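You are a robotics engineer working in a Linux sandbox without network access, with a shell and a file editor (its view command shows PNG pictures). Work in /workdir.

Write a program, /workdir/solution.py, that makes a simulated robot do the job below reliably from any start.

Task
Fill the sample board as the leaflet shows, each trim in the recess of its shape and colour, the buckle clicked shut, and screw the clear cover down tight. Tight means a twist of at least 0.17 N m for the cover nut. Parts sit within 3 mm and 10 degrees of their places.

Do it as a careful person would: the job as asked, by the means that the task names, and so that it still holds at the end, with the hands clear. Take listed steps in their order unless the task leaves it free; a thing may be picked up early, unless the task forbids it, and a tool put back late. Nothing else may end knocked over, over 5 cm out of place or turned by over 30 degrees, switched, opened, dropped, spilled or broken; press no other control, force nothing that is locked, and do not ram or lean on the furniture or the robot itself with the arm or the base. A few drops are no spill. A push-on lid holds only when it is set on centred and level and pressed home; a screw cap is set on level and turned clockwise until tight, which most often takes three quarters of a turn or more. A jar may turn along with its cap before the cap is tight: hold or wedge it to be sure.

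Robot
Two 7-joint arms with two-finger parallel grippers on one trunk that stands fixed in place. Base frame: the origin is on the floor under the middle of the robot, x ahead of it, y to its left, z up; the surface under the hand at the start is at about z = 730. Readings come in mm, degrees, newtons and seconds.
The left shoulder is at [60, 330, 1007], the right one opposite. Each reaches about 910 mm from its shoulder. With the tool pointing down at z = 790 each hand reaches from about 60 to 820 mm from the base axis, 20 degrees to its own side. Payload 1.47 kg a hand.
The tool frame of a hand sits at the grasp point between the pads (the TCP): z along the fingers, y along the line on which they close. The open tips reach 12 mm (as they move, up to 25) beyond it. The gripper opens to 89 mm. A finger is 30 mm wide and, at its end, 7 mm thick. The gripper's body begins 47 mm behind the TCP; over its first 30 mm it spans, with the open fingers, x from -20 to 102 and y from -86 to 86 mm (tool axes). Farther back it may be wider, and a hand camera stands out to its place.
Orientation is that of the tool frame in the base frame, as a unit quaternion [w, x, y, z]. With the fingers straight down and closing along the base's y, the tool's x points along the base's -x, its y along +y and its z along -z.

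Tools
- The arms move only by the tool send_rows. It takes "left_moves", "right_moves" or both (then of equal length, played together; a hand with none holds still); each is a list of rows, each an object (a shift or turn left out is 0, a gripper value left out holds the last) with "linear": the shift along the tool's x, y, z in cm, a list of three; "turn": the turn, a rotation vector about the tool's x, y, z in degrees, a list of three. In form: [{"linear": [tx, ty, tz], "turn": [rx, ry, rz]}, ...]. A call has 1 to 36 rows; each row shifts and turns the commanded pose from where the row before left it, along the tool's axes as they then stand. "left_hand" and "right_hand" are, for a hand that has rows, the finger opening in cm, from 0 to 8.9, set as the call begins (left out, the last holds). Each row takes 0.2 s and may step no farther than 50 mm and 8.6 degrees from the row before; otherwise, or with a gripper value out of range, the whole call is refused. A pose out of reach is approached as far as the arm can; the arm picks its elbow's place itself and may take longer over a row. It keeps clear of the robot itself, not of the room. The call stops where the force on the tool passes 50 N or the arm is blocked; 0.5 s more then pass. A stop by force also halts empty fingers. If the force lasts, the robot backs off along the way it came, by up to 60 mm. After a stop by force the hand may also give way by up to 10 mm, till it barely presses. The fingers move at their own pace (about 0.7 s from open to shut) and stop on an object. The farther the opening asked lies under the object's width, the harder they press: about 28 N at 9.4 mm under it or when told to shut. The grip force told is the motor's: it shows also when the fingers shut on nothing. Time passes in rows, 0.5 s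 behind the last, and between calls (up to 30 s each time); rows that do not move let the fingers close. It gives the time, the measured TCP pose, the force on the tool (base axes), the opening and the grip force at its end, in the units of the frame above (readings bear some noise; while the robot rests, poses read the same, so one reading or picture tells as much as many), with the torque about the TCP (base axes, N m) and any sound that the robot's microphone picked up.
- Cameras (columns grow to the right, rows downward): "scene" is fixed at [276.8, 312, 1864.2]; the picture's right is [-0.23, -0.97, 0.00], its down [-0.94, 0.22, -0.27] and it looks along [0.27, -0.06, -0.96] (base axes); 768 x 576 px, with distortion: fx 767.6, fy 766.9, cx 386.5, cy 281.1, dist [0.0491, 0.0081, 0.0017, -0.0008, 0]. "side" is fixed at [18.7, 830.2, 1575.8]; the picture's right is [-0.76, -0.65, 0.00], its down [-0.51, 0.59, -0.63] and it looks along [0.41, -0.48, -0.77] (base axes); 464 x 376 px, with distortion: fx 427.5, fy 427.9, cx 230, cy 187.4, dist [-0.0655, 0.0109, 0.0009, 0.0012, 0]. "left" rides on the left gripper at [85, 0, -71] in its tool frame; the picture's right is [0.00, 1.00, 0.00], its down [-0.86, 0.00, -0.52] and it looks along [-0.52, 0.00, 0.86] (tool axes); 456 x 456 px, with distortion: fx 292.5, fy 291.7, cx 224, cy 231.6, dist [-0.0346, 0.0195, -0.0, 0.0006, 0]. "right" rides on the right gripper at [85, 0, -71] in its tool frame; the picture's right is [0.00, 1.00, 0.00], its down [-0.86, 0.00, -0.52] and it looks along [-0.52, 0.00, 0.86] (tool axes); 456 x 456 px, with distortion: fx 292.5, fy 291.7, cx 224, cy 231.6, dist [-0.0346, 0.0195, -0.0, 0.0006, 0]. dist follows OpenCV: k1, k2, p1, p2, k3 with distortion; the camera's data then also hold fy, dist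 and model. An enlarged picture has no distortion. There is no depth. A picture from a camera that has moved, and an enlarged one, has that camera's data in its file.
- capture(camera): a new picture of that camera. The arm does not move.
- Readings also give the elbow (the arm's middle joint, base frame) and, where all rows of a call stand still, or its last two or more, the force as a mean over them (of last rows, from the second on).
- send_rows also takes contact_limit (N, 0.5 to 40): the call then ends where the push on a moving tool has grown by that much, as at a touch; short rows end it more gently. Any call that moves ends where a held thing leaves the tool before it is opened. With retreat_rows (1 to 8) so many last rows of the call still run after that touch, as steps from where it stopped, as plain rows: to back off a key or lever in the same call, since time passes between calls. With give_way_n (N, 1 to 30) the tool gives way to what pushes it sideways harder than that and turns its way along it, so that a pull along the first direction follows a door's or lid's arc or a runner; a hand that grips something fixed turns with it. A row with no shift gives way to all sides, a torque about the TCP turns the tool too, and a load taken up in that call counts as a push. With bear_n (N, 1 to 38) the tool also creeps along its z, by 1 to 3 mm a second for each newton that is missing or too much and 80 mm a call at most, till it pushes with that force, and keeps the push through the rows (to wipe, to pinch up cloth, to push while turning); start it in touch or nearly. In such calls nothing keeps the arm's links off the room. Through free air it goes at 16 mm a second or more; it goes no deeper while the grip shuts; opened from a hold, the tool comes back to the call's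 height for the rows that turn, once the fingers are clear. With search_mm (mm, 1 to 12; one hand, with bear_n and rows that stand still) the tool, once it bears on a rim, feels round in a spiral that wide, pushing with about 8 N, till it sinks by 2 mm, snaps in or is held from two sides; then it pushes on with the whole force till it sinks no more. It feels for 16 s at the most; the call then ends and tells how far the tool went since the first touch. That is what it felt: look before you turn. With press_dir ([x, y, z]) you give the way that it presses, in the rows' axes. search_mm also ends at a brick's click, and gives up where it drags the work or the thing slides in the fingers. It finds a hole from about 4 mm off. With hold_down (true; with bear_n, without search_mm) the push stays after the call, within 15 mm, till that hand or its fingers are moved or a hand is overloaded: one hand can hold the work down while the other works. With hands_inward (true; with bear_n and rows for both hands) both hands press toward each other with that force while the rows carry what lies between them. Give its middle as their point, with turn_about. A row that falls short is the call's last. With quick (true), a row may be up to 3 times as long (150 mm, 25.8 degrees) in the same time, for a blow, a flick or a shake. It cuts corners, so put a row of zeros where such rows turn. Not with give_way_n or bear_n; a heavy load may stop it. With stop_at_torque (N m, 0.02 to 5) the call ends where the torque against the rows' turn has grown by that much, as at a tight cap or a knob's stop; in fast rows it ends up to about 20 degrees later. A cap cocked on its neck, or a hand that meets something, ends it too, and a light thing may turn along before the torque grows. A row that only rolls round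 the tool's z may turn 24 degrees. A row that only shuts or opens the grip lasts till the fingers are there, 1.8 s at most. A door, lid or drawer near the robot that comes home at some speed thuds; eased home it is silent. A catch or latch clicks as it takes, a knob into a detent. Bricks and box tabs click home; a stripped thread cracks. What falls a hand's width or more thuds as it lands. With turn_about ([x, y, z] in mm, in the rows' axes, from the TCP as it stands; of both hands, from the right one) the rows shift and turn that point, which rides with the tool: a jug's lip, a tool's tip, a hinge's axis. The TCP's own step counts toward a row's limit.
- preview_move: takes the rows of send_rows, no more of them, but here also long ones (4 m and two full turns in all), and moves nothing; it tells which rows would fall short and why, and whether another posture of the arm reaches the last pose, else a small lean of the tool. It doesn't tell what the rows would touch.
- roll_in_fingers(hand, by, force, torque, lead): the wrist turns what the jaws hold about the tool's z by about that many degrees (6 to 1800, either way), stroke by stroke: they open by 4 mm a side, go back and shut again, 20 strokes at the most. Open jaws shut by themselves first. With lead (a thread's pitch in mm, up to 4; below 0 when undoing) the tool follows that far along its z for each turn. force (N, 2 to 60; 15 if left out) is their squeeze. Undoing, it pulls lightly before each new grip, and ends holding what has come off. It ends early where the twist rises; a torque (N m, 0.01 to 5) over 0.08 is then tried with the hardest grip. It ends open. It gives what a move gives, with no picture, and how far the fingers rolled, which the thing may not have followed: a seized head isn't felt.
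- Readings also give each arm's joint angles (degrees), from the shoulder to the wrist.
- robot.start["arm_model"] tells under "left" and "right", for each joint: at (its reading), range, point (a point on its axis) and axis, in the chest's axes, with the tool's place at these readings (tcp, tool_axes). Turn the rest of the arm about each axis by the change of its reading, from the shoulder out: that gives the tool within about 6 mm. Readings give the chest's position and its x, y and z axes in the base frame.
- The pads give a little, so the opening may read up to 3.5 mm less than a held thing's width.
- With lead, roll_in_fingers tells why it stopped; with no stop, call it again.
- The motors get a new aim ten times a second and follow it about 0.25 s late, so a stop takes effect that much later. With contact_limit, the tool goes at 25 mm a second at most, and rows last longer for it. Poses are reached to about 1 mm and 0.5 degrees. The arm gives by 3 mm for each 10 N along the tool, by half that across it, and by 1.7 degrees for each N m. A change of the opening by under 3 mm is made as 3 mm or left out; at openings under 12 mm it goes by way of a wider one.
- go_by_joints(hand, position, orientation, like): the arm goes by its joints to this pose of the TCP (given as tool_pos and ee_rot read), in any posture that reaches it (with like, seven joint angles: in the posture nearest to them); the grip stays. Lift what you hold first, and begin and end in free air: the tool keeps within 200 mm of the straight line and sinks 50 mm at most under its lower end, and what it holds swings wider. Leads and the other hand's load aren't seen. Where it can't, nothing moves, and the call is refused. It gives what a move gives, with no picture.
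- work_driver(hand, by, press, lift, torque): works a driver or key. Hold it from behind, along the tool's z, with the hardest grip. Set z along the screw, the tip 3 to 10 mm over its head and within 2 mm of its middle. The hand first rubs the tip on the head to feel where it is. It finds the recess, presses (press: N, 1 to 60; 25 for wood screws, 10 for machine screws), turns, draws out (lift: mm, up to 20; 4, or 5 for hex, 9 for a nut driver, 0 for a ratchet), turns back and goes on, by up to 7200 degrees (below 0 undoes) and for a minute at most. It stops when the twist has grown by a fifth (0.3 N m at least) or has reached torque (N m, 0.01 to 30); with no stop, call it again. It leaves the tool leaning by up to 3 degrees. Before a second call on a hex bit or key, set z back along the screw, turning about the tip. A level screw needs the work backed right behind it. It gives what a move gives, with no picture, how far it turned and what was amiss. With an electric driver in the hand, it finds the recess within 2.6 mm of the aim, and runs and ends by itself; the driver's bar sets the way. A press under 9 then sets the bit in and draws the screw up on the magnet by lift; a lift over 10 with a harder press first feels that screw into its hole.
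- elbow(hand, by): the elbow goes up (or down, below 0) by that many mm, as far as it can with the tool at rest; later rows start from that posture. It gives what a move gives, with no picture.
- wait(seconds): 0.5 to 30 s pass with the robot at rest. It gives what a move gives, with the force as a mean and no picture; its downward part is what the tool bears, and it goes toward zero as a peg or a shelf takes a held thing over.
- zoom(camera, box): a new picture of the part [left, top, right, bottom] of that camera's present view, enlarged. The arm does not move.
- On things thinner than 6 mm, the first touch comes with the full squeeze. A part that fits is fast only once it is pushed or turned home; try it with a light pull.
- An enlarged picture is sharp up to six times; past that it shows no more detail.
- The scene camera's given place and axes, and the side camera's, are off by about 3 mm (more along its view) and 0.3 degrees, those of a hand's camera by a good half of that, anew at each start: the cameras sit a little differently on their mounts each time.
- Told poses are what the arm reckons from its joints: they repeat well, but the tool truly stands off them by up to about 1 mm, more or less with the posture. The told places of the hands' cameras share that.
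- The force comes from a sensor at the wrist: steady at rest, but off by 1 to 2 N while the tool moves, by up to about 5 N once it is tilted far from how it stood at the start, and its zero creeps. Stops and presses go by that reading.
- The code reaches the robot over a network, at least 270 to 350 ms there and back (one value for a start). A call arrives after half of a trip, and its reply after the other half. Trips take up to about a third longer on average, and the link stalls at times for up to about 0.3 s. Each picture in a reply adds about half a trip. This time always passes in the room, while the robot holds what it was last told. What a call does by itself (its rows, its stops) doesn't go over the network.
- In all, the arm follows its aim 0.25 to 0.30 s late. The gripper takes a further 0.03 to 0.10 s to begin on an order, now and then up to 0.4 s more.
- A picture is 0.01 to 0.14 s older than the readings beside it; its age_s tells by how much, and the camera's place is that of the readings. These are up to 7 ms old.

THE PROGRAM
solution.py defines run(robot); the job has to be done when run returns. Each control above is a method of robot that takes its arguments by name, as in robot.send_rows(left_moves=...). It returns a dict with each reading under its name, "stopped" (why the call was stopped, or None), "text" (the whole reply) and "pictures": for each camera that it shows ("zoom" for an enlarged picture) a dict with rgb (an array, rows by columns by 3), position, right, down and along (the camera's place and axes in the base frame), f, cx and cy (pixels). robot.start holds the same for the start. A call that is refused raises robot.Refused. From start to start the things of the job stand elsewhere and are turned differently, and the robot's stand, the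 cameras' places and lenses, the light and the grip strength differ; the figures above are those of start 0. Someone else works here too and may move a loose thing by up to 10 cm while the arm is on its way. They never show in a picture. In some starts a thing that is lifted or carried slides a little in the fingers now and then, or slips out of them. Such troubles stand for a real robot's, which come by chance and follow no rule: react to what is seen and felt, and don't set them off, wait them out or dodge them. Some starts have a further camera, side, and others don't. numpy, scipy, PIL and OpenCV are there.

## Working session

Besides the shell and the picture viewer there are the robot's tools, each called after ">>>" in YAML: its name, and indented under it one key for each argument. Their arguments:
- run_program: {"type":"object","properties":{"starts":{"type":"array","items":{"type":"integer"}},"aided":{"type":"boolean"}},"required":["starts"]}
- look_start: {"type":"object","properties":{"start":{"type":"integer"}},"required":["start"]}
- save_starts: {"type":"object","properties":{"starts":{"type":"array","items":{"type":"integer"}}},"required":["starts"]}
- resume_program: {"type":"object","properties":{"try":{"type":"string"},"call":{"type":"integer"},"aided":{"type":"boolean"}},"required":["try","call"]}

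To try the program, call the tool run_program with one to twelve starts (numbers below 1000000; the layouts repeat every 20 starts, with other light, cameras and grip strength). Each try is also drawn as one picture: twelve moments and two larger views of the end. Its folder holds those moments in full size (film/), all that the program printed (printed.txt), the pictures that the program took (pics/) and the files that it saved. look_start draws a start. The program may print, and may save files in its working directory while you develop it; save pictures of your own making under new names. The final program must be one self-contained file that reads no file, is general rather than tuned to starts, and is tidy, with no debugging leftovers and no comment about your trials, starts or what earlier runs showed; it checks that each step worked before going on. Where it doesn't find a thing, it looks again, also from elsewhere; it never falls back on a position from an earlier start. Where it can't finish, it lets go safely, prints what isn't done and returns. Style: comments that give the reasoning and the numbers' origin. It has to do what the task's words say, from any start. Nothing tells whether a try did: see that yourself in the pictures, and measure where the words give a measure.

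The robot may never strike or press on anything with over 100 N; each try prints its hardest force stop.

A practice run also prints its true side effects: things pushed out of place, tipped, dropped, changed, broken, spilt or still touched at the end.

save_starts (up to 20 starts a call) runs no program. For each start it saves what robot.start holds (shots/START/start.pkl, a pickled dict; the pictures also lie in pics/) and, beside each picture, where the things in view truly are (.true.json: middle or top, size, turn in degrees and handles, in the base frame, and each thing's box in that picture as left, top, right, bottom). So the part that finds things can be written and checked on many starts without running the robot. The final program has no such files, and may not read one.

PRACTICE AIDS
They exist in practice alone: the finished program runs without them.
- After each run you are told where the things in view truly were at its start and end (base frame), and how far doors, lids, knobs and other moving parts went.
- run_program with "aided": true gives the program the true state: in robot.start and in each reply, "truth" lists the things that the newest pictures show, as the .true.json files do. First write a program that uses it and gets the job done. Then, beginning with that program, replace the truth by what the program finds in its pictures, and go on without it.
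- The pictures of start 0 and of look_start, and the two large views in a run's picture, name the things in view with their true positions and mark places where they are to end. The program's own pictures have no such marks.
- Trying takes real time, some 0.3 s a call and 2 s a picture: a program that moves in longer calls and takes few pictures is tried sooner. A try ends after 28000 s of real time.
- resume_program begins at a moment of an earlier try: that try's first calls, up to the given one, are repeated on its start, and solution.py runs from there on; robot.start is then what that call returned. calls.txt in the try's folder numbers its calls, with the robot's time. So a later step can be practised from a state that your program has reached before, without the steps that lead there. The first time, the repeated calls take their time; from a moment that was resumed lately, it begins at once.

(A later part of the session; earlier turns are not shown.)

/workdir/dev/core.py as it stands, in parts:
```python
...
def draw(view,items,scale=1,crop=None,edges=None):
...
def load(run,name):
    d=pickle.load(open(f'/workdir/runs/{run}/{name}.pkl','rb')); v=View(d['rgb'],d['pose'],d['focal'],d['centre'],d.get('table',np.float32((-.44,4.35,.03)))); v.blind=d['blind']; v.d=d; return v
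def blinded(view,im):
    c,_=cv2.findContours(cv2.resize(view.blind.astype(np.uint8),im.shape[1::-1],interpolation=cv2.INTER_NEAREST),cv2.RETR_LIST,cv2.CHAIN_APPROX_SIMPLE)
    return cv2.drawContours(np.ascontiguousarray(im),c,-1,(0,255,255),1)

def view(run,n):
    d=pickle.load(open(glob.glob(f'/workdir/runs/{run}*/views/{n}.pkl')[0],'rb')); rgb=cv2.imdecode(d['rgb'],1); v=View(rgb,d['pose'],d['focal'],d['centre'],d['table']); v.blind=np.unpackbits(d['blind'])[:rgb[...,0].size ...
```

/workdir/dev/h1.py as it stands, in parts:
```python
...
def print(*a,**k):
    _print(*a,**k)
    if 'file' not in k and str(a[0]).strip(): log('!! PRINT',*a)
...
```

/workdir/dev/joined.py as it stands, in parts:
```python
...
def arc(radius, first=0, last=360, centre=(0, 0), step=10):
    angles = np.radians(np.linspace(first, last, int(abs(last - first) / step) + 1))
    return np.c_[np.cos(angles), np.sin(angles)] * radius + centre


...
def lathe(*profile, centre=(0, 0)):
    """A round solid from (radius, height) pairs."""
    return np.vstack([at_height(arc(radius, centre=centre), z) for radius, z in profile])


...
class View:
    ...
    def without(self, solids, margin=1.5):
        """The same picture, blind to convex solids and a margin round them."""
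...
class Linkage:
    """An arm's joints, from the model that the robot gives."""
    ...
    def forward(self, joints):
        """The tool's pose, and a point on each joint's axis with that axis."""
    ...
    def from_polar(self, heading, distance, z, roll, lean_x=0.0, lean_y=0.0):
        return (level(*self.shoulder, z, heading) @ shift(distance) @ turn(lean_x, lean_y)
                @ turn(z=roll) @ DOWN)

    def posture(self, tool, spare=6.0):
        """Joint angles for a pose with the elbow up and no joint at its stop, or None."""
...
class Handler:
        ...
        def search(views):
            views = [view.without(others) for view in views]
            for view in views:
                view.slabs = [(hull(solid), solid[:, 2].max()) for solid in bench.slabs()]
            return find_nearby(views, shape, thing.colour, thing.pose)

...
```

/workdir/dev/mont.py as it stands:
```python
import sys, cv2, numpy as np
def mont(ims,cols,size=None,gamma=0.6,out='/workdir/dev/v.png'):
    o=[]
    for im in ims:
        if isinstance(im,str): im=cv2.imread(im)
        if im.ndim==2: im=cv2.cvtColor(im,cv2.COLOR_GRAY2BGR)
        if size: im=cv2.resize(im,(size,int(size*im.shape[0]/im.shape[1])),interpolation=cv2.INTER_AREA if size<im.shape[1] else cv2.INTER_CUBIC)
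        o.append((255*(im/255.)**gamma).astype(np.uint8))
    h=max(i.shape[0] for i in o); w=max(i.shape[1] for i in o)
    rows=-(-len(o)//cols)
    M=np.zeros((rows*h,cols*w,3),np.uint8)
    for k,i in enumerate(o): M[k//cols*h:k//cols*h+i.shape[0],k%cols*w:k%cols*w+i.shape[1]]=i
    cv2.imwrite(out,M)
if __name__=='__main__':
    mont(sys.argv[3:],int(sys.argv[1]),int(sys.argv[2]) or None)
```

```bash
cd /workdir && df -h . | tail -1; du -sh runs shots; ls runs | sed 's/_start.*//' | uniq -c | tr '\n' ' '; cat > dev/m1.py <<'E'
import sys; sys.path.insert(0,'dev')
from core import *
import re
for s in sorted(map(int,__import__('os').listdir('shots'))):
    st=pickle.load(open(f'shots/{s}/start.pkl','rb')); p=st['pictures']
    print(s, np.array(p['scene']['position']).round(), round(p['scene']['f']), np.array(p['side']['position']).round() if 'side' in p else '', st['chest position'])
E
python3 dev/m1.py
```

```text
/dev/vda        252G   13G   69G  16% /
11G	runs
174M	shots
      1 002       1 003       1 004       1 005       3 007       1 008       1 009       1 010       1 011       1 012       1 013       1 014       1 015       1 016       1 017      10 018       1 019       1 020       1 021       1 022       8 023       8 024      12 025       3 026       3 027      12 028       1 029       1 030      10 031      12 032      12 033      12 034       1 035       1 036       1 037      12 038 0 [ 277.  312. 1864.] 768 [  19.  830. 1576.] [-0.0, -0.0, 1006.9]
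1 [  62.   75. 1828.] 690 [ 507.  848. 1438.] [-0.1, -0.1, 1007.1]
2 [ 146.  146. 1912.] 706 [  24. -478. 1648.] [-0.0, -0.0, 1007.0]
3 [ 127.  216. 1845.] 611 [ -99. -328. 1588.] [0.2, 0.0, 1007.0]
4 [ 240.   24. 1811.] 568 [-255. -455. 1751.] [0.0, -0.1, 1007.0]
5 [ 117.  155. 2226.] 777 [ -39.  849. 1416.] [0.1, -0.1, 1007.0]
6 [  99.  112. 1819.] 716 [ 879. -600. 1416.] [0.1, -0.0, 1007.1]
7 [ 285.  174. 1882.] 636 [ 162.  973. 1453.] [-0.1, 0.1, 1006.9]
8 [ 105. -104. 1899.] 777 [ 531.  946. 1544.] [-0.1, -0.1, 1007.0]
9 [  73.  -95. 1890.] 591 [ 434. 1480. 1591.] [-0.2, -0.0, 1007.0]
10 [ 191.    3. 1888.] 614 [  16. 1262. 1560.] [0.1, 0.1, 1007.0]
11 [ 160.  -24. 2231.] 777 [-228. -463. 1479.] [-0.1, 0.0, 1007.1]
12 [ 160.   62. 1836.] 715 [ 363.  962. 1415.] [0.2, 0.0, 1007.0]
13 [  63.  118. 1850.] 569 [ 829. -754. 1703.] [0.1, 0.0, 1007.0]
14 [ 127.  -56. 1902.] 698 [ 576. -726. 1488.] [0.0, 0.0, 1007.1]
15 [  35.   53. 2200.] 773 [ 869. -352. 1640.] [0.1, 0.0, 1007.1]
16 [  85.  289. 2182.] 777 [ 847.  995. 1900.] [0.1, -0.0, 1007.0]
17 [ -30.   26. 2148.] 777 [ 845.  986. 1378.] [-0.2, 0.0, 1006.9]
18 [  27.  134. 2193.] 777 [   3. 1170. 1741.] [0.2, 0.0, 1007.0]
19 [  59.  143. 2221.] 777 [-134. 1328. 1585.] [-0.1, 0.2, 1007.0]
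20 [ 256.  185. 1860.] 762 [ 110.  980. 1468.] [-0.1, -0.1, 1007.1]
21 [ 361.   75. 1851.] 671 [ 102.  782. 1536.] [0.0, 0.0, 1007.1]
22 [ 126.  137. 1866.] 683 [ 119.  792. 1669.] [0.1, -0.1, 1007.1]
23 [ -61.  209. 2158.] 777 [-138. -310. 1577.] [0.1, 0.1, 1007.0]
24 [ 209.  371. 1810.] 586 [ 116.  950. 1396.] [0.1, -0.2, 1007.0]
25 [  81.   96. 2217.] 777 [   2.  858. 1438.] [0.0, -0.1, 1007.0]
26 [ -78.   74. 2129.] 777 [ 666. -792. 1870.] [0.1, -0.2, 1007.2]
27 [ 296.  114. 1880.] 570 [  75.  855. 1545.] [-0.0, 0.1, 1007.0]
28 [ 239. -223. 1875.] 714 [ 115. -836. 1162.] [0.1, 0.0, 1007.0]
29 [ 458.  305. 2286.] 777 [-148. -274. 1655.] [0.1, 0.1, 1007.1]
30 [ 152.   88. 1887.] 638 [ 727.  661. 1681.] [-0.1, -0.1, 1007.1]
31 [ 161. -102. 1857.] 604 [  98.  996. 1381.] [-0.1, -0.1, 1007.2]
32 [  29.   88. 2152.] 777 [ 806. -274. 1692.] [0.1, -0.0, 1006.9]
33 [  35.  357. 2217.] 762 [-144.  959. 1399.] [0.0, -0.0, 1007.0]
34 [ 614. -241. 1850.] 671 [   3.  813. 1546.] [0.1, 0.0, 1006.9]
35 [  99.   24. 2215.] 727 [  49.  852. 1588.] [-0.1, -0.0, 1007.0]
36 [ 279.  281. 1868.] 681 [  32. 1208. 1676.] [0.1, 0.0, 1007.0]
37 [  -9.  365. 2155.] 777 [ -98. -208. 1622.] [0.0, -0.1, 1006.9]
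38 [  56.  -36. 1811.] 610 [ 120. 1111. 1157.] [-0.0, -0.0, 1006.9]
39 [ 141.  -22. 1842.] 555 [ -62. 1379. 1553.] [-0.1, 0.0, 1007.1]
```

>>> save_starts:
  starts: [115,1000,1001,1002,1003,1004,1005,1006,1007,1008,1009,1010,1011,1012,1013,1014,1015,1016,1017,1018]

```text
shots/115: start.pkl, pics/000_scene.true.json, pics/000_right.true.json, pics/000_left.true.json, pics/000_side.true.json
shots/1000: start.pkl, pics/000_scene.true.json, pics/000_right.true.json, pics/000_left.true.json, pics/000_side.true.json
shots/1001: start.pkl, pics/000_scene.true.json, pics/000_right.true.json, pics/000_left.true.json, pics/000_side.true.json
shots/1002: start.pkl, pics/000_scene.true.json, pics/000_right.true.json, pics/000_left.true.json, pics/000_side.true.json
shots/1003: start.pkl, pics/000_scene.true.json, pics/000_right.true.json, pics/000_left.true.json, pics/000_side.true.json
shots/1004: start.pkl, pics/000_scene.true.json, pics/000_right.true.json, pics/000_left.true.json, pics/000_side.true.json
shots/1005: start.pkl, pics/000_scene.true.json, pics/000_right.true.json, pics/000_left.true.json, pics/000_side.true.json
shots/1006: start.pkl, pics/000_scene.true.json, pics/000_right.true.json, pics/000_left.true.json, pics/000_side.true.json
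shots/1007: start.pkl, pics/000_scene.true.json, pics/000_right.true.json, pics/000_left.true.json, pics/000_side.true.json
shots/1008: start.pkl, pics/000_scene.true.json, pics/000_right.true.json, pics/000_left.true.json, pics/000_side.true.json
shots/1009: start.pkl, pics/000_scene.true.json, pics/000_right.true.json, pics/000_left.true.json, pics/000_side.true.json
shots/1010: start.pkl, pics/000_scene.true.json, pics/000_right.true.json, pics/000_left.true.json, pics/000_side.true.json
shots/1011: start.pkl, pics/000_scene.true.json, pics/000_right.true.json, pics/000_left.true.json, pics/000_side.true.json
shots/1012: start.pkl, pics/000_scene.true.json, pics/000_right.true.json, pics/000_left.true.json, pics/000_side.true.json
shots/1013: start.pkl, pics/000_scene.true.json, pics/000_right.true.json, pics/000_left.true.json, pics/000_side.true.json
shots/1014: start.pkl, pics/000_scene.true.json, pics/000_right.true.json, pics/000_left.true.json, pics/000_side.true.json
shots/1015: start.pkl, pics/000_scene.true.json, pics/000_right.true.json, pics/000_left.true.json, pics/000_side.true.json
shots/1016: start.pkl, pics/000_scene.true.json, pics/000_right.true.json, pics/000_left.true.json, pics/000_side.true.json
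shots/1017: start.pkl, pics/000_scene.true.json, pics/000_right.true.json, pics/000_left.true.json, pics/000_side.true.json
shots/1018: start.pkl, pics/000_scene.true.json, pics/000_right.true.json, pics/000_left.true.json, pics/000_side.true.json
```

>>> save_starts:
  starts: [1020,1021,1022,1023,1024,1025,1026,1027,1028,1029,1030,1031,1032,1033,1034,1035,1036,1037,1038,1039]

```text
shots/1020: start.pkl, pics/000_scene.true.json, pics/000_right.true.json, pics/000_left.true.json, pics/000_side.true.json
shots/1021: start.pkl, pics/000_scene.true.json, pics/000_right.true.json, pics/000_left.true.json, pics/000_side.true.json
shots/1022: start.pkl, pics/000_scene.true.json, pics/000_right.true.json, pics/000_left.true.json, pics/000_side.true.json
shots/1023: start.pkl, pics/000_scene.true.json, pics/000_right.true.json, pics/000_left.true.json, pics/000_side.true.json
shots/1024: start.pkl, pics/000_scene.true.json, pics/000_right.true.json, pics/000_left.true.json, pics/000_side.true.json
shots/1025: start.pkl, pics/000_scene.true.json, pics/000_right.true.json, pics/000_left.true.json, pics/000_side.true.json
shots/1026: start.pkl, pics/000_scene.true.json, pics/000_right.true.json, pics/000_left.true.json, pics/000_side.true.json
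shots/1027: start.pkl, pics/000_scene.true.json, pics/000_right.true.json, pics/000_left.true.json, pics/000_side.true.json
shots/1028: start.pkl, pics/000_scene.true.json, pics/000_right.true.json, pics/000_left.true.json, pics/000_side.true.json
shots/1029: start.pkl, pics/000_scene.true.json, pics/000_right.true.json, pics/000_left.true.json, pics/000_side.true.json
shots/1030: start.pkl, pics/000_scene.true.json, pics/000_right.true.json, pics/000_left.true.json, pics/000_side.true.json
shots/1031: start.pkl, pics/000_scene.true.json, pics/000_right.true.json, pics/000_left.true.json, pics/000_side.true.json
shots/1032: start.pkl, pics/000_scene.true.json, pics/000_right.true.json, pics/000_left.true.json, pics/000_side.true.json
shots/1033: start.pkl, pics/000_scene.true.json, pics/000_right.true.json, pics/000_left.true.json, pics/000_side.true.json
shots/1034: start.pkl, pics/000_scene.true.json, pics/000_right.true.json, pics/000_left.true.json, pics/000_side.true.json
shots/1035: start.pkl, pics/000_scene.true.json, pics/000_right.true.json, pics/000_left.true.json, pics/000_side.true.json
shots/1036: start.pkl, pics/000_scene.true.json, pics/000_right.true.json, pics/000_left.true.json, pics/000_side.true.json
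shots/1037: start.pkl, pics/000_scene.true.json, pics/000_right.true.json, pics/000_left.true.json, pics/000_side.true.json
shots/1038: start.pkl, pics/000_scene.true.json, pics/000_right.true.json, pics/000_left.true.json, pics/000_side.true.json
shots/1039: start.pkl, pics/000_scene.true.json, pics/000_right.true.json, pics/000_left.true.json, pics/000_side.true.json
```

>>> save_starts:
  starts: [1040,1041,1042,1043,1044,1045,1046,1047,1048,1049,1050,1051,1052,1053,1054,1055,1056,1057,1058,1059]

```text
shots/1040: start.pkl, pics/000_scene.true.json, pics/000_right.true.json, pics/000_left.true.json, pics/000_side.true.json
shots/1041: start.pkl, pics/000_scene.true.json, pics/000_right.true.json, pics/000_left.true.json, pics/000_side.true.json
shots/1042: start.pkl, pics/000_scene.true.json, pics/000_right.true.json, pics/000_left.true.json, pics/000_side.true.json
shots/1043: start.pkl, pics/000_scene.true.json, pics/000_right.true.json, pics/000_left.true.json, pics/000_side.true.json
shots/1044: start.pkl, pics/000_scene.true.json, pics/000_right.true.json, pics/000_left.true.json, pics/000_side.true.json
shots/1045: start.pkl, pics/000_scene.true.json, pics/000_right.true.json, pics/000_left.true.json, pics/000_side.true.json
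shots/1046: start.pkl, pics/000_scene.true.json, pics/000_right.true.json, pics/000_left.true.json, pics/000_side.true.json
shots/1047: start.pkl, pics/000_scene.true.json, pics/000_right.true.json, pics/000_left.true.json, pics/000_side.true.json
shots/1048: start.pkl, pics/000_scene.true.json, pics/000_right.true.json, pics/000_left.true.json, pics/000_side.true.json
shots/1049: start.pkl, pics/000_scene.true.json, pics/000_right.true.json, pics/000_left.true.json, pics/000_side.true.json
shots/1050: start.pkl, pics/000_scene.true.json, pics/000_right.true.json, pics/000_left.true.json, pics/000_side.true.json
shots/1051: start.pkl, pics/000_scene.true.json, pics/000_right.true.json, pics/000_left.true.json, pics/000_side.true.json
shots/1052: start.pkl, pics/000_scene.true.json, pics/000_right.true.json, pics/000_left.true.json, pics/000_side.true.json
shots/1053: start.pkl, pics/000_scene.true.json, pics/000_right.true.json, pics/000_left.true.json, pics/000_side.true.json
shots/1054: start.pkl, pics/000_scene.true.json, pics/000_right.true.json, pics/000_left.true.json, pics/000_side.true.json
shots/1055: start.pkl, pics/000_scene.true.json, pics/000_right.true.json, pics/000_left.true.json, pics/000_side.true.json
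shots/1056: start.pkl, pics/000_scene.true.json, pics/000_right.true.json, pics/000_left.true.json, pics/000_side.true.json
shots/1057: start.pkl, pics/000_scene.true.json, pics/000_right.true.json, pics/000_left.true.json, pics/000_side.true.json
shots/1058: start.pkl, pics/000_scene.true.json, pics/000_right.true.json, pics/000_left.true.json, pics/000_side.true.json
shots/1059: start.pkl, pics/000_scene.true.json, pics/000_right.true.json, pics/000_left.true.json, pics/000_side.true.json
```

>>> save_starts:
  starts: [1060,1061,1062,1063,1064,1065,1066,1067,1068,1069,1070,1071,1072,1073,1074,1075,1076,1077,1078,1079]

```text
shots/1060: start.pkl, pics/000_scene.true.json, pics/000_right.true.json, pics/000_left.true.json, pics/000_side.true.json
shots/1061: start.pkl, pics/000_scene.true.json, pics/000_right.true.json, pics/000_left.true.json, pics/000_side.true.json
shots/1062: start.pkl, pics/000_scene.true.json, pics/000_right.true.json, pics/000_left.true.json, pics/000_side.true.json
shots/1063: start.pkl, pics/000_scene.true.json, pics/000_right.true.json, pics/000_left.true.json, pics/000_side.true.json
shots/1064: start.pkl, pics/000_scene.true.json, pics/000_right.true.json, pics/000_left.true.json, pics/000_side.true.json
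shots/1065: start.pkl, pics/000_scene.true.json, pics/000_right.true.json, pics/000_left.true.json, pics/000_side.true.json
shots/1066: start.pkl, pics/000_scene.true.json, pics/000_right.true.json, pics/000_left.true.json, pics/000_side.true.json
shots/1067: start.pkl, pics/000_scene.true.json, pics/000_right.true.json, pics/000_left.true.json, pics/000_side.true.json
shots/1068: start.pkl, pics/000_scene.true.json, pics/000_right.true.json, pics/000_left.true.json, pics/000_side.true.json
shots/1069: start.pkl, pics/000_scene.true.json, pics/000_right.true.json, pics/000_left.true.json, pics/000_side.true.json
shots/1070: start.pkl, pics/000_scene.true.json, pics/000_right.true.json, pics/000_left.true.json, pics/000_side.true.json
shots/1071: start.pkl, pics/000_scene.true.json, pics/000_right.true.json, pics/000_left.true.json, pics/000_side.true.json
shots/1072: start.pkl, pics/000_scene.true.json, pics/000_right.true.json, pics/000_left.true.json, pics/000_side.true.json
shots/1073: start.pkl, pics/000_scene.true.json, pics/000_right.true.json, pics/000_left.true.json, pics/000_side.true.json
shots/1074: start.pkl, pics/000_scene.true.json, pics/000_right.true.json, pics/000_left.true.json, pics/000_side.true.json
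shots/1075: start.pkl, pics/000_scene.true.json, pics/000_right.true.json, pics/000_left.true.json, pics/000_side.true.json
shots/1076: start.pkl, pics/000_scene.true.json, pics/000_right.true.json, pics/000_left.true.json, pics/000_side.true.json
shots/1077: start.pkl, pics/000_scene.true.json, pics/000_right.true.json, pics/000_left.true.json, pics/000_side.true.json
shots/1078: start.pkl, pics/000_scene.true.json, pics/000_right.true.json, pics/000_left.true.json, pics/000_side.true.json
shots/1079: start.pkl, pics/000_scene.true.json, pics/000_right.true.json, pics/000_left.true.json, pics/000_side.true.json
```

>>> save_starts:
  starts: [1080,1081,1082,1083,1084,1085,1086,1087,1088,1089,1090,1091,1092,1093,1094,1095,1096,1097,1098,1099]

```text
shots/1080: start.pkl, pics/000_scene.true.json, pics/000_right.true.json, pics/000_left.true.json, pics/000_side.true.json
shots/1081: start.pkl, pics/000_scene.true.json, pics/000_right.true.json, pics/000_left.true.json, pics/000_side.true.json
shots/1082: start.pkl, pics/000_scene.true.json, pics/000_right.true.json, pics/000_left.true.json, pics/000_side.true.json
shots/1083: start.pkl, pics/000_scene.true.json, pics/000_right.true.json, pics/000_left.true.json, pics/000_side.true.json
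shots/1084: start.pkl, pics/000_scene.true.json, pics/000_right.true.json, pics/000_left.true.json, pics/000_side.true.json
shots/1085: start.pkl, pics/000_scene.true.json, pics/000_right.true.json, pics/000_left.true.json, pics/000_side.true.json
shots/1086: start.pkl, pics/000_scene.true.json, pics/000_right.true.json, pics/000_left.true.json, pics/000_side.true.json
shots/1087: start.pkl, pics/000_scene.true.json, pics/000_right.true.json, pics/000_left.true.json, pics/000_side.true.json
shots/1088: start.pkl, pics/000_scene.true.json, pics/000_right.true.json, pics/000_left.true.json, pics/000_side.true.json
shots/1089: start.pkl, pics/000_scene.true.json, pics/000_right.true.json, pics/000_left.true.json, pics/000_side.true.json
shots/1090: start.pkl, pics/000_scene.true.json, pics/000_right.true.json, pics/000_left.true.json, pics/000_side.true.json
shots/1091: start.pkl, pics/000_scene.true.json, pics/000_right.true.json, pics/000_left.true.json, pics/000_side.true.json
shots/1092: start.pkl, pics/000_scene.true.json, pics/000_right.true.json, pics/000_left.true.json, pics/000_side.true.json
shots/1093: start.pkl, pics/000_scene.true.json, pics/000_right.true.json, pics/000_left.true.json, pics/000_side.true.json
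shots/1094: start.pkl, pics/000_scene.true.json, pics/000_right.true.json, pics/000_left.true.json, pics/000_side.true.json
shots/1095: start.pkl, pics/000_scene.true.json, pics/000_right.true.json, pics/000_left.true.json, pics/000_side.true.json
shots/1096: start.pkl, pics/000_scene.true.json, pics/000_right.true.json, pics/000_left.true.json, pics/000_side.true.json
shots/1097: start.pkl, pics/000_scene.true.json, pics/000_right.true.json, pics/000_left.true.json, pics/000_side.true.json
shots/1098: start.pkl, pics/000_scene.true.json, pics/000_right.true.json, pics/000_left.true.json, pics/000_side.true.json
shots/1099: start.pkl, pics/000_scene.true.json, pics/000_right.true.json, pics/000_left.true.json, pics/000_side.true.json
```

```bash
cd /workdir; cat > dev/m1.py <<'E'
import sys; sys.path.insert(0,'dev')
from core import *
import re,os
cams={}
for s in sorted(map(int,os.listdir('shots'))):
    st=pickle.load(open(f'shots/{s}/start.pkl','rb')); p=st['pictures']
    cams[s]=np.array(p['scene']['position']), 'side' in p
for d in glob.glob('runs/*_start*'):
    s=int(re.search(r'start(\d+)',d).group(1))
    if s in cams: continue
    for n in (5,6,7,8,9):
        f=f'{d}/views/{n}.pkl'
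        if os.path.exists(f):
            v=pickle.load(open(f,'rb'))
            if v['tool'] is None: cams[s]=v['pose'][:3,3]+(0,0,730),None; break
print(len(cams), 'no side', [s for s in cams if cams[s][1] is False])
for s,(c,_) in sorted(cams.items()):
    if c[2]<1790 or abs(c[1]-100)>350 or c[0]<-60 or c[0]>450: print(s,c.round())
pickle.dump(cams,open('dev/cams.pkl','wb'))
E
python3 dev/m1.py
```

```text
214 no side []
23 [ -61.  209. 2158.]
26 [ -78.   74. 2129.]
29 [ 458.  305. 2286.]
34 [ 614. -241. 1850.]
40 [  73.  575. 2140.]
42 [ 542.   89. 2210.]
44 [ 610.   22. 1830.]
45 [ 225. -739. 1384.]
52 [ 542.  106. 1864.]
56 [ 540.  246. 1880.]
61 [ 464.  230. 2185.]
62 [ -77.   73. 1814.]
74 [-108.  315. 2193.]
77 [ 566.  323. 1892.]
89 [ -71.  -91. 2180.]
92 [ 548.   49. 1859.]
98 [-132.  171. 2149.]
99 [ -98.  353. 2176.]
100 [ -77. -265. 1560.]
102 [ -75.  214. 2178.]
115 [-107. -387. 1509.]
122 [ 347. -321. 2122.]
123 [ 495.  140. 2201.]
1002 [ 451.  204. 2219.]
1003 [ -13.   20. 1787.]
1004 [ 104.  160. 1784.]
1012 [ 605.   25. 1853.]
1013 [ 703.   94. 1859.]
1018 [ 131. -294. 2116.]
1020 [ 710.   82. 1813.]
1021 [ -16. -124. 1778.]
1028 [ -60. -163. 1983.]
1029 [ 513.   57. 2257.]
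1030 [ 579.  -32. 1876.]
1035 [ -77.  111. 2180.]
1044 [ 556.  242. 1857.]
1045 [ 819.  150. 1829.]
1051 [ -65.  270. 1829.]
1053 [ -66.  386. 2182.]
1071 [ 392. -262. 1846.]
1074 [ 417. -263. 1874.]
1082 [ 473.  -74. 1829.]
1086 [ 623. -193. 1809.]
```

```bash
cd /workdir && cat src/a_geometry.py | sed -n 1,135p
```

```text
"""Fill the sample board, click the buckle shut and screw the cover down.

The scene camera tells roughly where things lie.  Every grasp and every fit is then measured
with the camera of the hand that does it, by laying a model of the part over the edges in an
enlarged picture.  Each step checks its own result; after a setback the hands are emptied, the
table is surveyed anew and the step is taken up from what is found.

The file builds up from geometry, the things' shapes and picture fitting, through the arms and
the map of the bench, to the job's steps at the end.

Lengths are in mm and angles in degrees.  A pose is a 4 x 4 matrix in the base frame's axes,
with z counted from the table top.  Sizes of things and of the fingers are measured in rectified
close-ups; the limits of rows, grips and forces come from the robot's description.
"""
import itertools
from collections import namedtuple
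from contextlib import suppress
from copy import copy
from functools import cache, cached_property

import cv2
import numpy as np
from numpy.linalg import inv, norm
from scipy.spatial import ConvexHull
from scipy.spatial.transform import Rotation


class Setback(Exception):
    """A step did not work; it may be tried again."""


# ---------------------------------------------------------------- geometry

def shift(x=0.0, y=0.0, z=0.0):
    pose = np.eye(4)
    pose[:3, 3] = x, y, z
    return pose


def turn(x=0.0, y=0.0, z=0.0):
    """The pose turned by a rotation vector."""
    pose = np.eye(4)
    pose[:3, :3] = cv2.Rodrigues(np.radians([float(x), float(y), float(z)]))[0]
    return pose


def level(x, y, z, yaw):
    """An upright pose."""
    return shift(x, y, z) @ turn(z=yaw)


def apply(pose, points):
    return np.asarray(points, float) @ pose[:3, :3].T + pose[:3, 3]


def rotation_of(pose):
    return Rotation.from_matrix(pose[:3, :3]).as_rotvec(degrees=True)


def between(first, last, share):
    """The pose a share of the way from one to another."""
    way, swing = last[:3, 3] - first[:3, 3], rotation_of(inv(first) @ last)
    return shift(*way * share) @ first @ turn(*swing * share)


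def bearing(vector):
    """A vector's direction, seen from above."""
    return np.degrees(np.arctan2(vector[1], vector[0]))


def yaw_of(pose):
    """Read off the y axis, which stays level when a hand leans or a part lies."""
    return bearing(pose[:3, 1]) - 90


def tilt_of(pose):
    return np.degrees(np.arccos(np.clip(pose[2, 2], -1, 1)))


def wrap(angle, period=360):
    return (angle + period / 2) % period - period / 2


def apart(first, second):
    """The distance between two poses, seen from above."""
    return norm(first[:2, 3] - second[:2, 3])


def arc(radius, first=0, last=360, centre=(0, 0), step=10):
    angles = np.radians(np.linspace(first, last, int(abs(last - first) / step) + 1))
    return np.c_[np.cos(angles), np.sin(angles)] * radius + centre


def rounded(left, right, low, high, low_radius=0.0, high_radius=None):
    """A rectangle with round corners."""
    a, b = low_radius, low_radius if high_radius is None else high_radius
    corners = ((b, right - b, high - b), (b, left + b, high - b),
               (a, left + a, low + a), (a, right - a, low + a))
    return np.vstack([arc(radius, 90 * k, 90 * k + 90, (x, y))
                      for k, (radius, x, y) in enumerate(corners)])


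def at_height(loop, z):
    return np.c_[np.asarray(loop, float), np.full(len(loop), float(z))]


def prism(loop, low, high):
    return np.vstack([at_height(loop, low), at_height(loop, high)])


def box(xs, ys, zs):
    """All points with these coordinates."""
    return np.array(list(itertools.product(xs, ys, zs)), float)


def lathe(*profile, centre=(0, 0)):
    """A round solid from (radius, height) pairs."""
    return np.vstack([at_height(arc(radius, centre=centre), z) for radius, z in profile])


def hull_order(points):
    return cv2.convexHull(np.ascontiguousarray(points[:, :2], np.float32), returnPoints=False)[:, 0]


def hull(points):
    return points[hull_order(points), :2]


def grown(loop, margin):
    """The convex hull of a loop, wider by a margin all round."""
    return hull((hull(loop)[:, None] + arc(margin, step=15)).reshape(-1, 2))


def depth_inside(polygon, points):
    """How far points lie inside a convex polygon as hull() gives it; negative outside."""
```

```bash
cd /workdir && sed -n 1,75p src/b_vision.py; sed -n 1,215p src/c_finding.py
```

```text
# ---------------------------------------------------------------- pictures

class View:
    """An undistorted picture and the pose of its camera (x right, y down, z ahead)."""

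    def __init__(self, rgb, pose, focal, centre, table=None):
        self.rgb, self.pose, self.focal, self.centre = rgb, pose, focal, np.array(centre, float)
        self.table = table_tone(rgb, otherwise=table)
        self.size = np.array(rgb.shape[1::-1])
        self.blind = np.zeros(rgb.shape[:2], bool)      # where the robot hides the room
        self.slabs = []     # outline and height of what may hide low things behind it

    def project(self, points):
        seen = (np.asarray(points, float) - self.pose[:3, 3]) @ self.pose[:3, :3]
        return self.centre + self.focal * seen[..., :2] / np.maximum(seen[..., 2:], 5.0)

    def on_plane(self, pixels, z):
        """Where the rays through some pixels meet a level plane."""
        flat = (np.asarray(pixels, float) - self.centre) / self.focal
        rays = flat @ self.pose[:3, :2].T + self.pose[:3, 2]
        return self.pose[:3, 3] + rays * (z - self.pose[2, 3]) / np.minimum(rays[..., 2:], -1e-3)

    def pixel_size(self, points):
        """How many mm a pixel covers at some points."""
        return (np.asarray(points, float) - self.pose[:3, 3]) @ self.pose[:3, 2] / self.focal

    def shows(self, points):
        pixels = np.rint(self.project(points)).astype(int)
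        within = ((pixels >= 2) & (pixels < self.size - 2)).all(-1)
        pixels = np.clip(pixels, 0, self.size - 1)
        return within & ~self.blind[pixels[..., 1], pixels[..., 0]]

    def shows_past_slabs(self, points):
        shown, pixels = self.shows(points), self.project(points)
        for outline, top in self.slabs:
            beside = depth_inside(outline, self.on_plane(pixels, top)) < 0
            shown &= beside | (points[:, 2] > top - 2)
        return shown

    def without(self, solids, margin=1.5):
        """The same picture, blind to convex solids and a margin round them."""
        other = copy(self)
        other.smooth, other.blind = self.smooth, self.blind.copy()
        for solid in solids:
            pixels = grown(self.project(solid), margin / max(self.pixel_size(solid[0]), 0.02))
            fill(other.blind.view(np.uint8), pixels)
        return other

    @cached_property
    def smooth(self):
        return cv2.GaussianBlur(self.rgb.astype(np.float32), (0, 0), 0.9)


def fill(image, pixels, value=1):
    """Paint the convex hull of some points, to a sixteenth of a pixel."""
    corners = np.rint(np.clip(hull(pixels), -2e4, 2e4) * 16).astype(np.int32)
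    cv2.fillConvexPoly(image, corners, value, shift=4)


def sample(image, pixels, how=cv2.INTER_LINEAR, border=cv2.BORDER_REPLICATE):
    return cv2.remap(image, pixels.astype(np.float32), None, how, borderMode=border)


def disc(radius):
    return cv2.getStructuringElement(cv2.MORPH_ELLIPSE, (2 * int(round(radius)) + 1,) * 2)


def vertex(before, peak, after):
    """Where a parabola through three samples peaks, from the middle one."""
    return np.clip((before - after) / np.minimum(2 * (before - 2 * peak + after), -1e-9), -1, 1)


def along_loop(loop, pixels, step):


def best_of(fits):
    return max(fits, key=lambda fit: fit.support, default=Fit(None, 0.0))


def plainer(plain, odd):
    """The fit with fewer liberties, unless the other is clearly better."""
    return odd if odd.support > plain.support + 0.06 else plain


def scan(views, shape, pose, spread, rises=(0,), edges=visible_edges):
    """Shift a shape to where its edges meet most contrast: sideways, and toward the last camera."""
    sight = views[-1].pose[:3, 3] - apply(pose, shape.middle)
    steps = np.linspace(-spread, spread, 9)
    offsets = (box(steps, steps, (0,))[:, None] + np.outer(rises, sight / sight[2])).reshape(-1, 3)
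    scores = np.zeros(len(offsets))
    for view in views:
        points, normals = edges(view, shape, pose)
        shown = np.flatnonzero(view.shows(apply(pose, points)))
        shown = shown[::len(shown) // 100 + 1]
        if len(shown):
            points = apply(pose, points[shown])
            pixels = view.project(points + offsets[:, None])
            across = normals[shown] * np.maximum(spread / 5 / view.pixel_size(points), 1)[:, None]
            one, other = sample(view.smooth, pixels + across), sample(view.smooth, pixels - across)
            scores += np.minimum(abs(one - other).sum(2) / ((one + other).sum(2) + 80), 0.1).mean(1)
    return Fit(shift(*offsets[scores.argmax()]) @ pose, scores.max())


def refine_around(views, shape, pose, spread, freedom, reach, edges=visible_edges):
    """Edges lock on only from near by, so the fit is also begun where a scan suggests."""
    return best_of(refine(views, shape, start, freedom, reach, edges=edges)
                   for start in (pose, scan(views, shape, pose, spread, edges=edges).pose))


# ---------------------------------------------------------------- finding things

# Each paint's log red/green, log green and log blue/green, read off the things' faces.  The
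# table's values are subtracted, which takes out the camera's exposure and colour cast.
PAINTS = {"table": (0, -0.1, 0), "wood": (0.5, -0.3, -0.25), "board": (0.3, 0.2, 0.02),
          "white": (0.2, 0.47, 0.17), "black": (0.18, -0.95, 0.18), "red": (1.38, -1.0, 0.12),
          "yellow": (0.43, 0, -1.05), "green": (-0.45, -0.3, -0.39), "blue": (-0.3, -0.5, 0.68),
          "purple": (0.45, -0.8, 0.7), "pink": (0.66, -0.25, 0.27), "orange": (0.81, -0.4, -0.58)}


def tones(rgb):
    logs = np.log(rgb.astype(np.float32) + 4)
    return logs - logs[..., 1:2] * np.float32((1, 0, 1))


def table_tone(rgb, otherwise=None):
    """The table is the one large thing that is mildly green."""
    found = tones(cv2.resize(rgb, (120, 120), interpolation=cv2.INTER_AREA)).reshape(-1, 3)
    greenish = abs(-(found[:, 0] + found[:, 2]) / 2 - 0.22) < 0.11
    if otherwise is None or greenish.mean() > 0.2:
        return np.median(found[greenish], 0)
    return otherwise


CHART_HEIGHT = 10.0     # overviews are laid flat at the height of most things' tops


def along_sight(view, pose, point, rise):
    """A pose moved toward the camera until a point of it lies so much higher."""
    sight = view.pose[:3, 3] - point
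    return shift(*sight * rise / sight[2]) @ pose


class Chart:
    """A grid over the table, with columns along x and rows along y."""

    def __init__(self, middle, half, step=1.0):
        half = np.ceil(np.broadcast_to(half, 2) / step).astype(int)
        self.low, self.step = middle - half * step, step
        self.places = self.low + step * np.dstack(np.meshgrid(*map(np.arange, 2 * half + 1)))

    def cells(self, points):
        return (np.asarray(points)[..., :2] - self.low) / self.step

    def blank(self):
        return np.zeros(self.places.shape[:2], np.float32)

    def points(self, z):
        return np.dstack([self.places, self.blank() + z])

    def draw(self, solids):
        image = self.blank()
        for solid in solids:
            fill(image, self.cells(solid))
        return image

    def relief(self, solids):
        """How high solids stand over each cell."""
        image = self.blank()
        for solid in sorted(solids, key=lambda solid: solid[:, 2].max()):
            fill(image, self.cells(solid), solid[:, 2].max())
        return image

    def read(self, image, points):
        cells = np.clip(np.rint(self.cells(points)), 0, np.array(image.shape[::-1]) - 1).astype(int)
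        return image[cells[..., 1], cells[..., 0]]

    def paints(self, view, z):
        """Where a picture shows each paint, were all at height z, and where it shows anything."""
        points = self.points(z)
        found = tones(sample(view.smooth, view.project(points))) - view.table
        # Shade changes the brightness far more than the hue, so brightness counts a quarter.
        weights, known = np.float32((1, 1 / 16, 1)), np.float32(list(PAINTS.values()))
        nearest = (found @ (known * weights).T - known ** 2 @ weights / 2).argmax(2)
        seen = view.shows(points)
        return {name: seen & (nearest == k) for k, name in enumerate(PAINTS)}, seen


def widen(image, radius):
    """Grow what is high in an image, or shrink it by a negative radius."""
    work = cv2.dilate if radius > 0 else cv2.erode
    return work(image.astype(np.float32), disc(abs(radius)))


def distance_to(mask):
    return cv2.distanceTransform(np.uint8(~mask), cv2.DIST_L2, 3)


def large_areas(mask):
    """The outlines of a mask's areas of more than 50 square cm, with thin bridges cut."""
    outlines, _ = cv2.findContours(np.uint8(widen(widen(mask, -3), 3)), cv2.RETR_EXTERNAL,
                                   cv2.CHAIN_APPROX_SIMPLE)
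    return [outline for outline in outlines if cv2.contourArea(outline) > 5000]


def balanced(inner, outer):
    """A stencil that gives 1 where the inner part is wholly covered and the outer not at all."""
    return inner / inner.sum() - outer / outer.sum()


def correlate(image, stencil):
    return cv2.matchTemplate(np.float32(image), stencil, cv2.TM_CCORR)


def lay_stencil(chart, mask, inner, outer, yaws):
    """Where on the table a large flat thing fits best.  The stencil comes in 1 mm cells."""
    def coarse(image):
        return cv2.blur(image.astype(np.float32), (3, 3))[::3, ::3]

    evidence, stencil, half, found = coarse(mask), 9 * balanced(inner, outer), len(inner) // 2, []
    for yaw in yaws:
        rotation = cv2.getRotationMatrix2D((half, half), -yaw, 1)
        turned = cv2.warpAffine(stencil, rotation, inner.shape)
        _, score, _, corner = cv2.minMaxLoc(correlate(evidence, coarse(turned)))
        found.append(Fit(level(*chart.low + 3 * np.array(corner) + half, 0, yaw), score))
    return best_of(found)


def find_board(view, chart, paints):
    """A pale slab with its pattern of recesses."""
    stencil = Chart(0, 195)
    slab, recesses = stencil.draw(BOARD.solids), stencil.draw(RIMS)
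    rough = lay_stencil(chart, paints["board"] | paints["white"], slab - recesses,
                        widen(slab, 10) - slab + recesses, range(0, 360, 3))
    fit = refine([view], BOARD, rough.pose, ON_FLOOR, 5.0)
    return fit.pose if rough.support > 0.5 and fit.support > 0.5 else None


def find_rack(view, chart, paints):
    """A wooden slab.  Its rails show as light stripes with shade on either side."""
    def stripes(pose):
        def light(aside, z):
            points = apply(pose, box(range(-100, 101, 2), RAILS + aside, (z,)))
            return np.percentile(sample(view.smooth, view.project(points)[None]).sum(2), 75)
        return 2 * light(0, RAIL_TOP) - light(-11, RACK_TOP) - light(11, RACK_TOP)

    slab = Chart(0, 160).draw(RACK.solids)
    rough = lay_stencil(chart, paints["wood"], slab, widen(slab, 10) - slab, range(0, 180, 3))
    pose = refine([view], RACK, rough.pose, ON_FLOOR, 5.0).pose
    return max(pose, pose @ turn(z=180), key=stripes) if rough.support > 0.45 else None


def find_cover(view, chart, paints, over_board):
    """A thin dark frame round a dark knob."""
    stencil = Chart(0, 195)
    pane = stencil.draw(COVER.solids)
    dark = widen(pane, 1) - widen(pane, -5) + stencil.draw(KNOB.solids)
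    rough = lay_stencil(chart, widen(paints["black"], 3), dark, widen(dark, 12) - widen(dark, 6),
                        range(0, 180, 2))
    middle = apply(rough.pose, (0, 0, CHART_HEIGHT))
    top = COVER_THICK + (POST_TOP if over_board(middle) else 0)
    pose = shift(z=CHART_HEIGHT - COVER_THICK) @ rough.pose
    pose = along_sight(view, pose, middle, top - CHART_HEIGHT)
    fit = plainer(*(refine([view], COVER, pose, freedom, 5.0) for freedom in (ON_FLOOR, ANY_WAY)))
    return fit.pose if rough.support > 0.3 and fit.support > 0.4 else None


def match_outline(view, shape, colour, middle, radius, floor, taken=()):
    """Likely poses near a place: the thing's colour just inside its outline and not outside."""
    z = floor + shape.height / 2
    stencil = Chart(middle, 1.4 * shape.radius + 5)
    chart = Chart(middle, 1.4 * shape.radius + 5 + radius)
    paints, seen = chart.paints(view, z)
    evidence, found = paints[colour] - seen / 2, []
    rim = len(stencil.places) // 2
    barred = chart.draw(taken)[rim:-rim, rim:-rim]
    for rest in shape.rests:
        fits = []
        for yaw in range(0, 360, 360 if shape.round and rest != 90 else 10):
            pose = shape.resting(*middle, floor, yaw, rest)
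            body = stencil.draw(view.on_plane(view.project(apply(pose, solid)), z)
                                for solid in shape.solids)
            bands = balanced(body - widen(body, -3), widen(body, 3) - body)
            scores = correlate(evidence, bands)
            if not seen.all():
                # What is hidden counts little against a pose, as long as some of the colour shows.
                scores *= correlate(paints[colour], np.maximum(bands, 0)) > 0.2
                scores /= 0.75 * correlate(seen, abs(bands) / 2) + 0.25
            _, score, _, corner = cv2.minMaxLoc(scores - barred)
```

```bash
cd /workdir && cat > dev/m2.py <<'E'
import sys; sys.path.insert(0,'dev')
from core import *
st=pickle.load(open('shots/115/start.pkl','rb'))
L={s:Linkage(st,s) for s in ('left','right')}
for s,l in L.items():
    rest=l.from_polar(70 if s=='left' else -70,330,320,180); j=l.posture(rest); t,p,a=l.forward(j); print(j); print(np.c_[p,a]); print(t[:3,3], l.range.T)
E
python3 dev/m2.py; for r in 025 028 031 032 033; do ls -d runs/${r}_start45 runs/${r}_start100 2>/dev/null; done
```

```text
[-69.98 -29.2    0.   130.58  -0.01  78.62   0.02]
[[ 60.1  329.9  277.     0.     0.    -1.  ]
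 [ 60.1  329.9  277.    -0.94   0.34   0.  ]
 [ 11.13 195.6  532.7    0.17   0.46  -0.87]
 [ 26.85 238.65 558.36  -0.94   0.34  -0.  ]
 [146.99 568.54 566.77  -0.34  -0.92   0.2 ]
 [146.99 568.54 566.77  -0.94   0.34   0.  ]
 [173.01 639.98 469.78  -0.    -0.     1.  ]]
[172.97 640.   319.98] [[-175. -116. -175.   -3. -175.  -95. -175.]
 [ 175.  118.  175.  181.  175.  178.  175.]]
[-70.   -29.19   0.   130.56  -0.    78.63  -0.  ]
[[  60.1  -330.1   277.      0.      0.      1.  ]
 [  60.1  -330.1   277.      0.94    0.34    0.  ]
 [  11.2  -195.86  532.79   -0.17    0.46    0.87]
 [  26.85 -238.9   558.45    0.94    0.34    0.  ]
 [ 146.96 -568.75  566.86    0.34   -0.92   -0.2 ]
 [ 146.96 -568.75  566.86    0.94    0.34    0.  ]
 [ 172.97 -640.18  469.78    0.     -0.     -1.  ]]
[ 172.97 -640.2   319.98] [[-175. -116. -175.   -3. -175.  -95. -175.]
 [ 175.  118.  175.  181.  175.  178.  175.]]
runs/033_start100
```

```bash
cd /workdir && cat > dev/m2.py <<'E'
import sys; sys.path.insert(0,'dev')
from core import *
st=pickle.load(open('shots/115/start.pkl','rb'))
L={s:Linkage(st,s) for s in ('left','right')}
def solids(l,joints,r=85):
    tool,points,_=l.forward(joints)
    chain=[points[0]*(1,1,0),*points[[0,2,4,6]],tool[:3,3]]
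    ball=lathe(*arc(r,-90,90,step=30))
    return [np.vstack([a+ball,b+ball]) for a,b in zip(chain,chain[1:])]
if __name__=='__main__':
  ims=[]
  for run,ns in (('038_start115',(5,6)),('033_start100',(5,6)),('038_start122',(5,6))):
    for n in ns:
        v=view(run,n); S=[x for s,l in L.items() for x in solids(l,l.posture(l.from_polar(70 if s=='left' else -70,330,320,180)))]
        v=v.without(S,0); ims.append(blinded(v,cv2.resize(draw(v,[]),(600,450),interpolation=cv2.INTER_AREA)))
  cv2.imwrite('dev/v.png',np.vstack([np.hstack(ims[0::2]),np.hstack(ims[1::2])]))
E
python3 dev/m2.py
```

```text
(no output)
```

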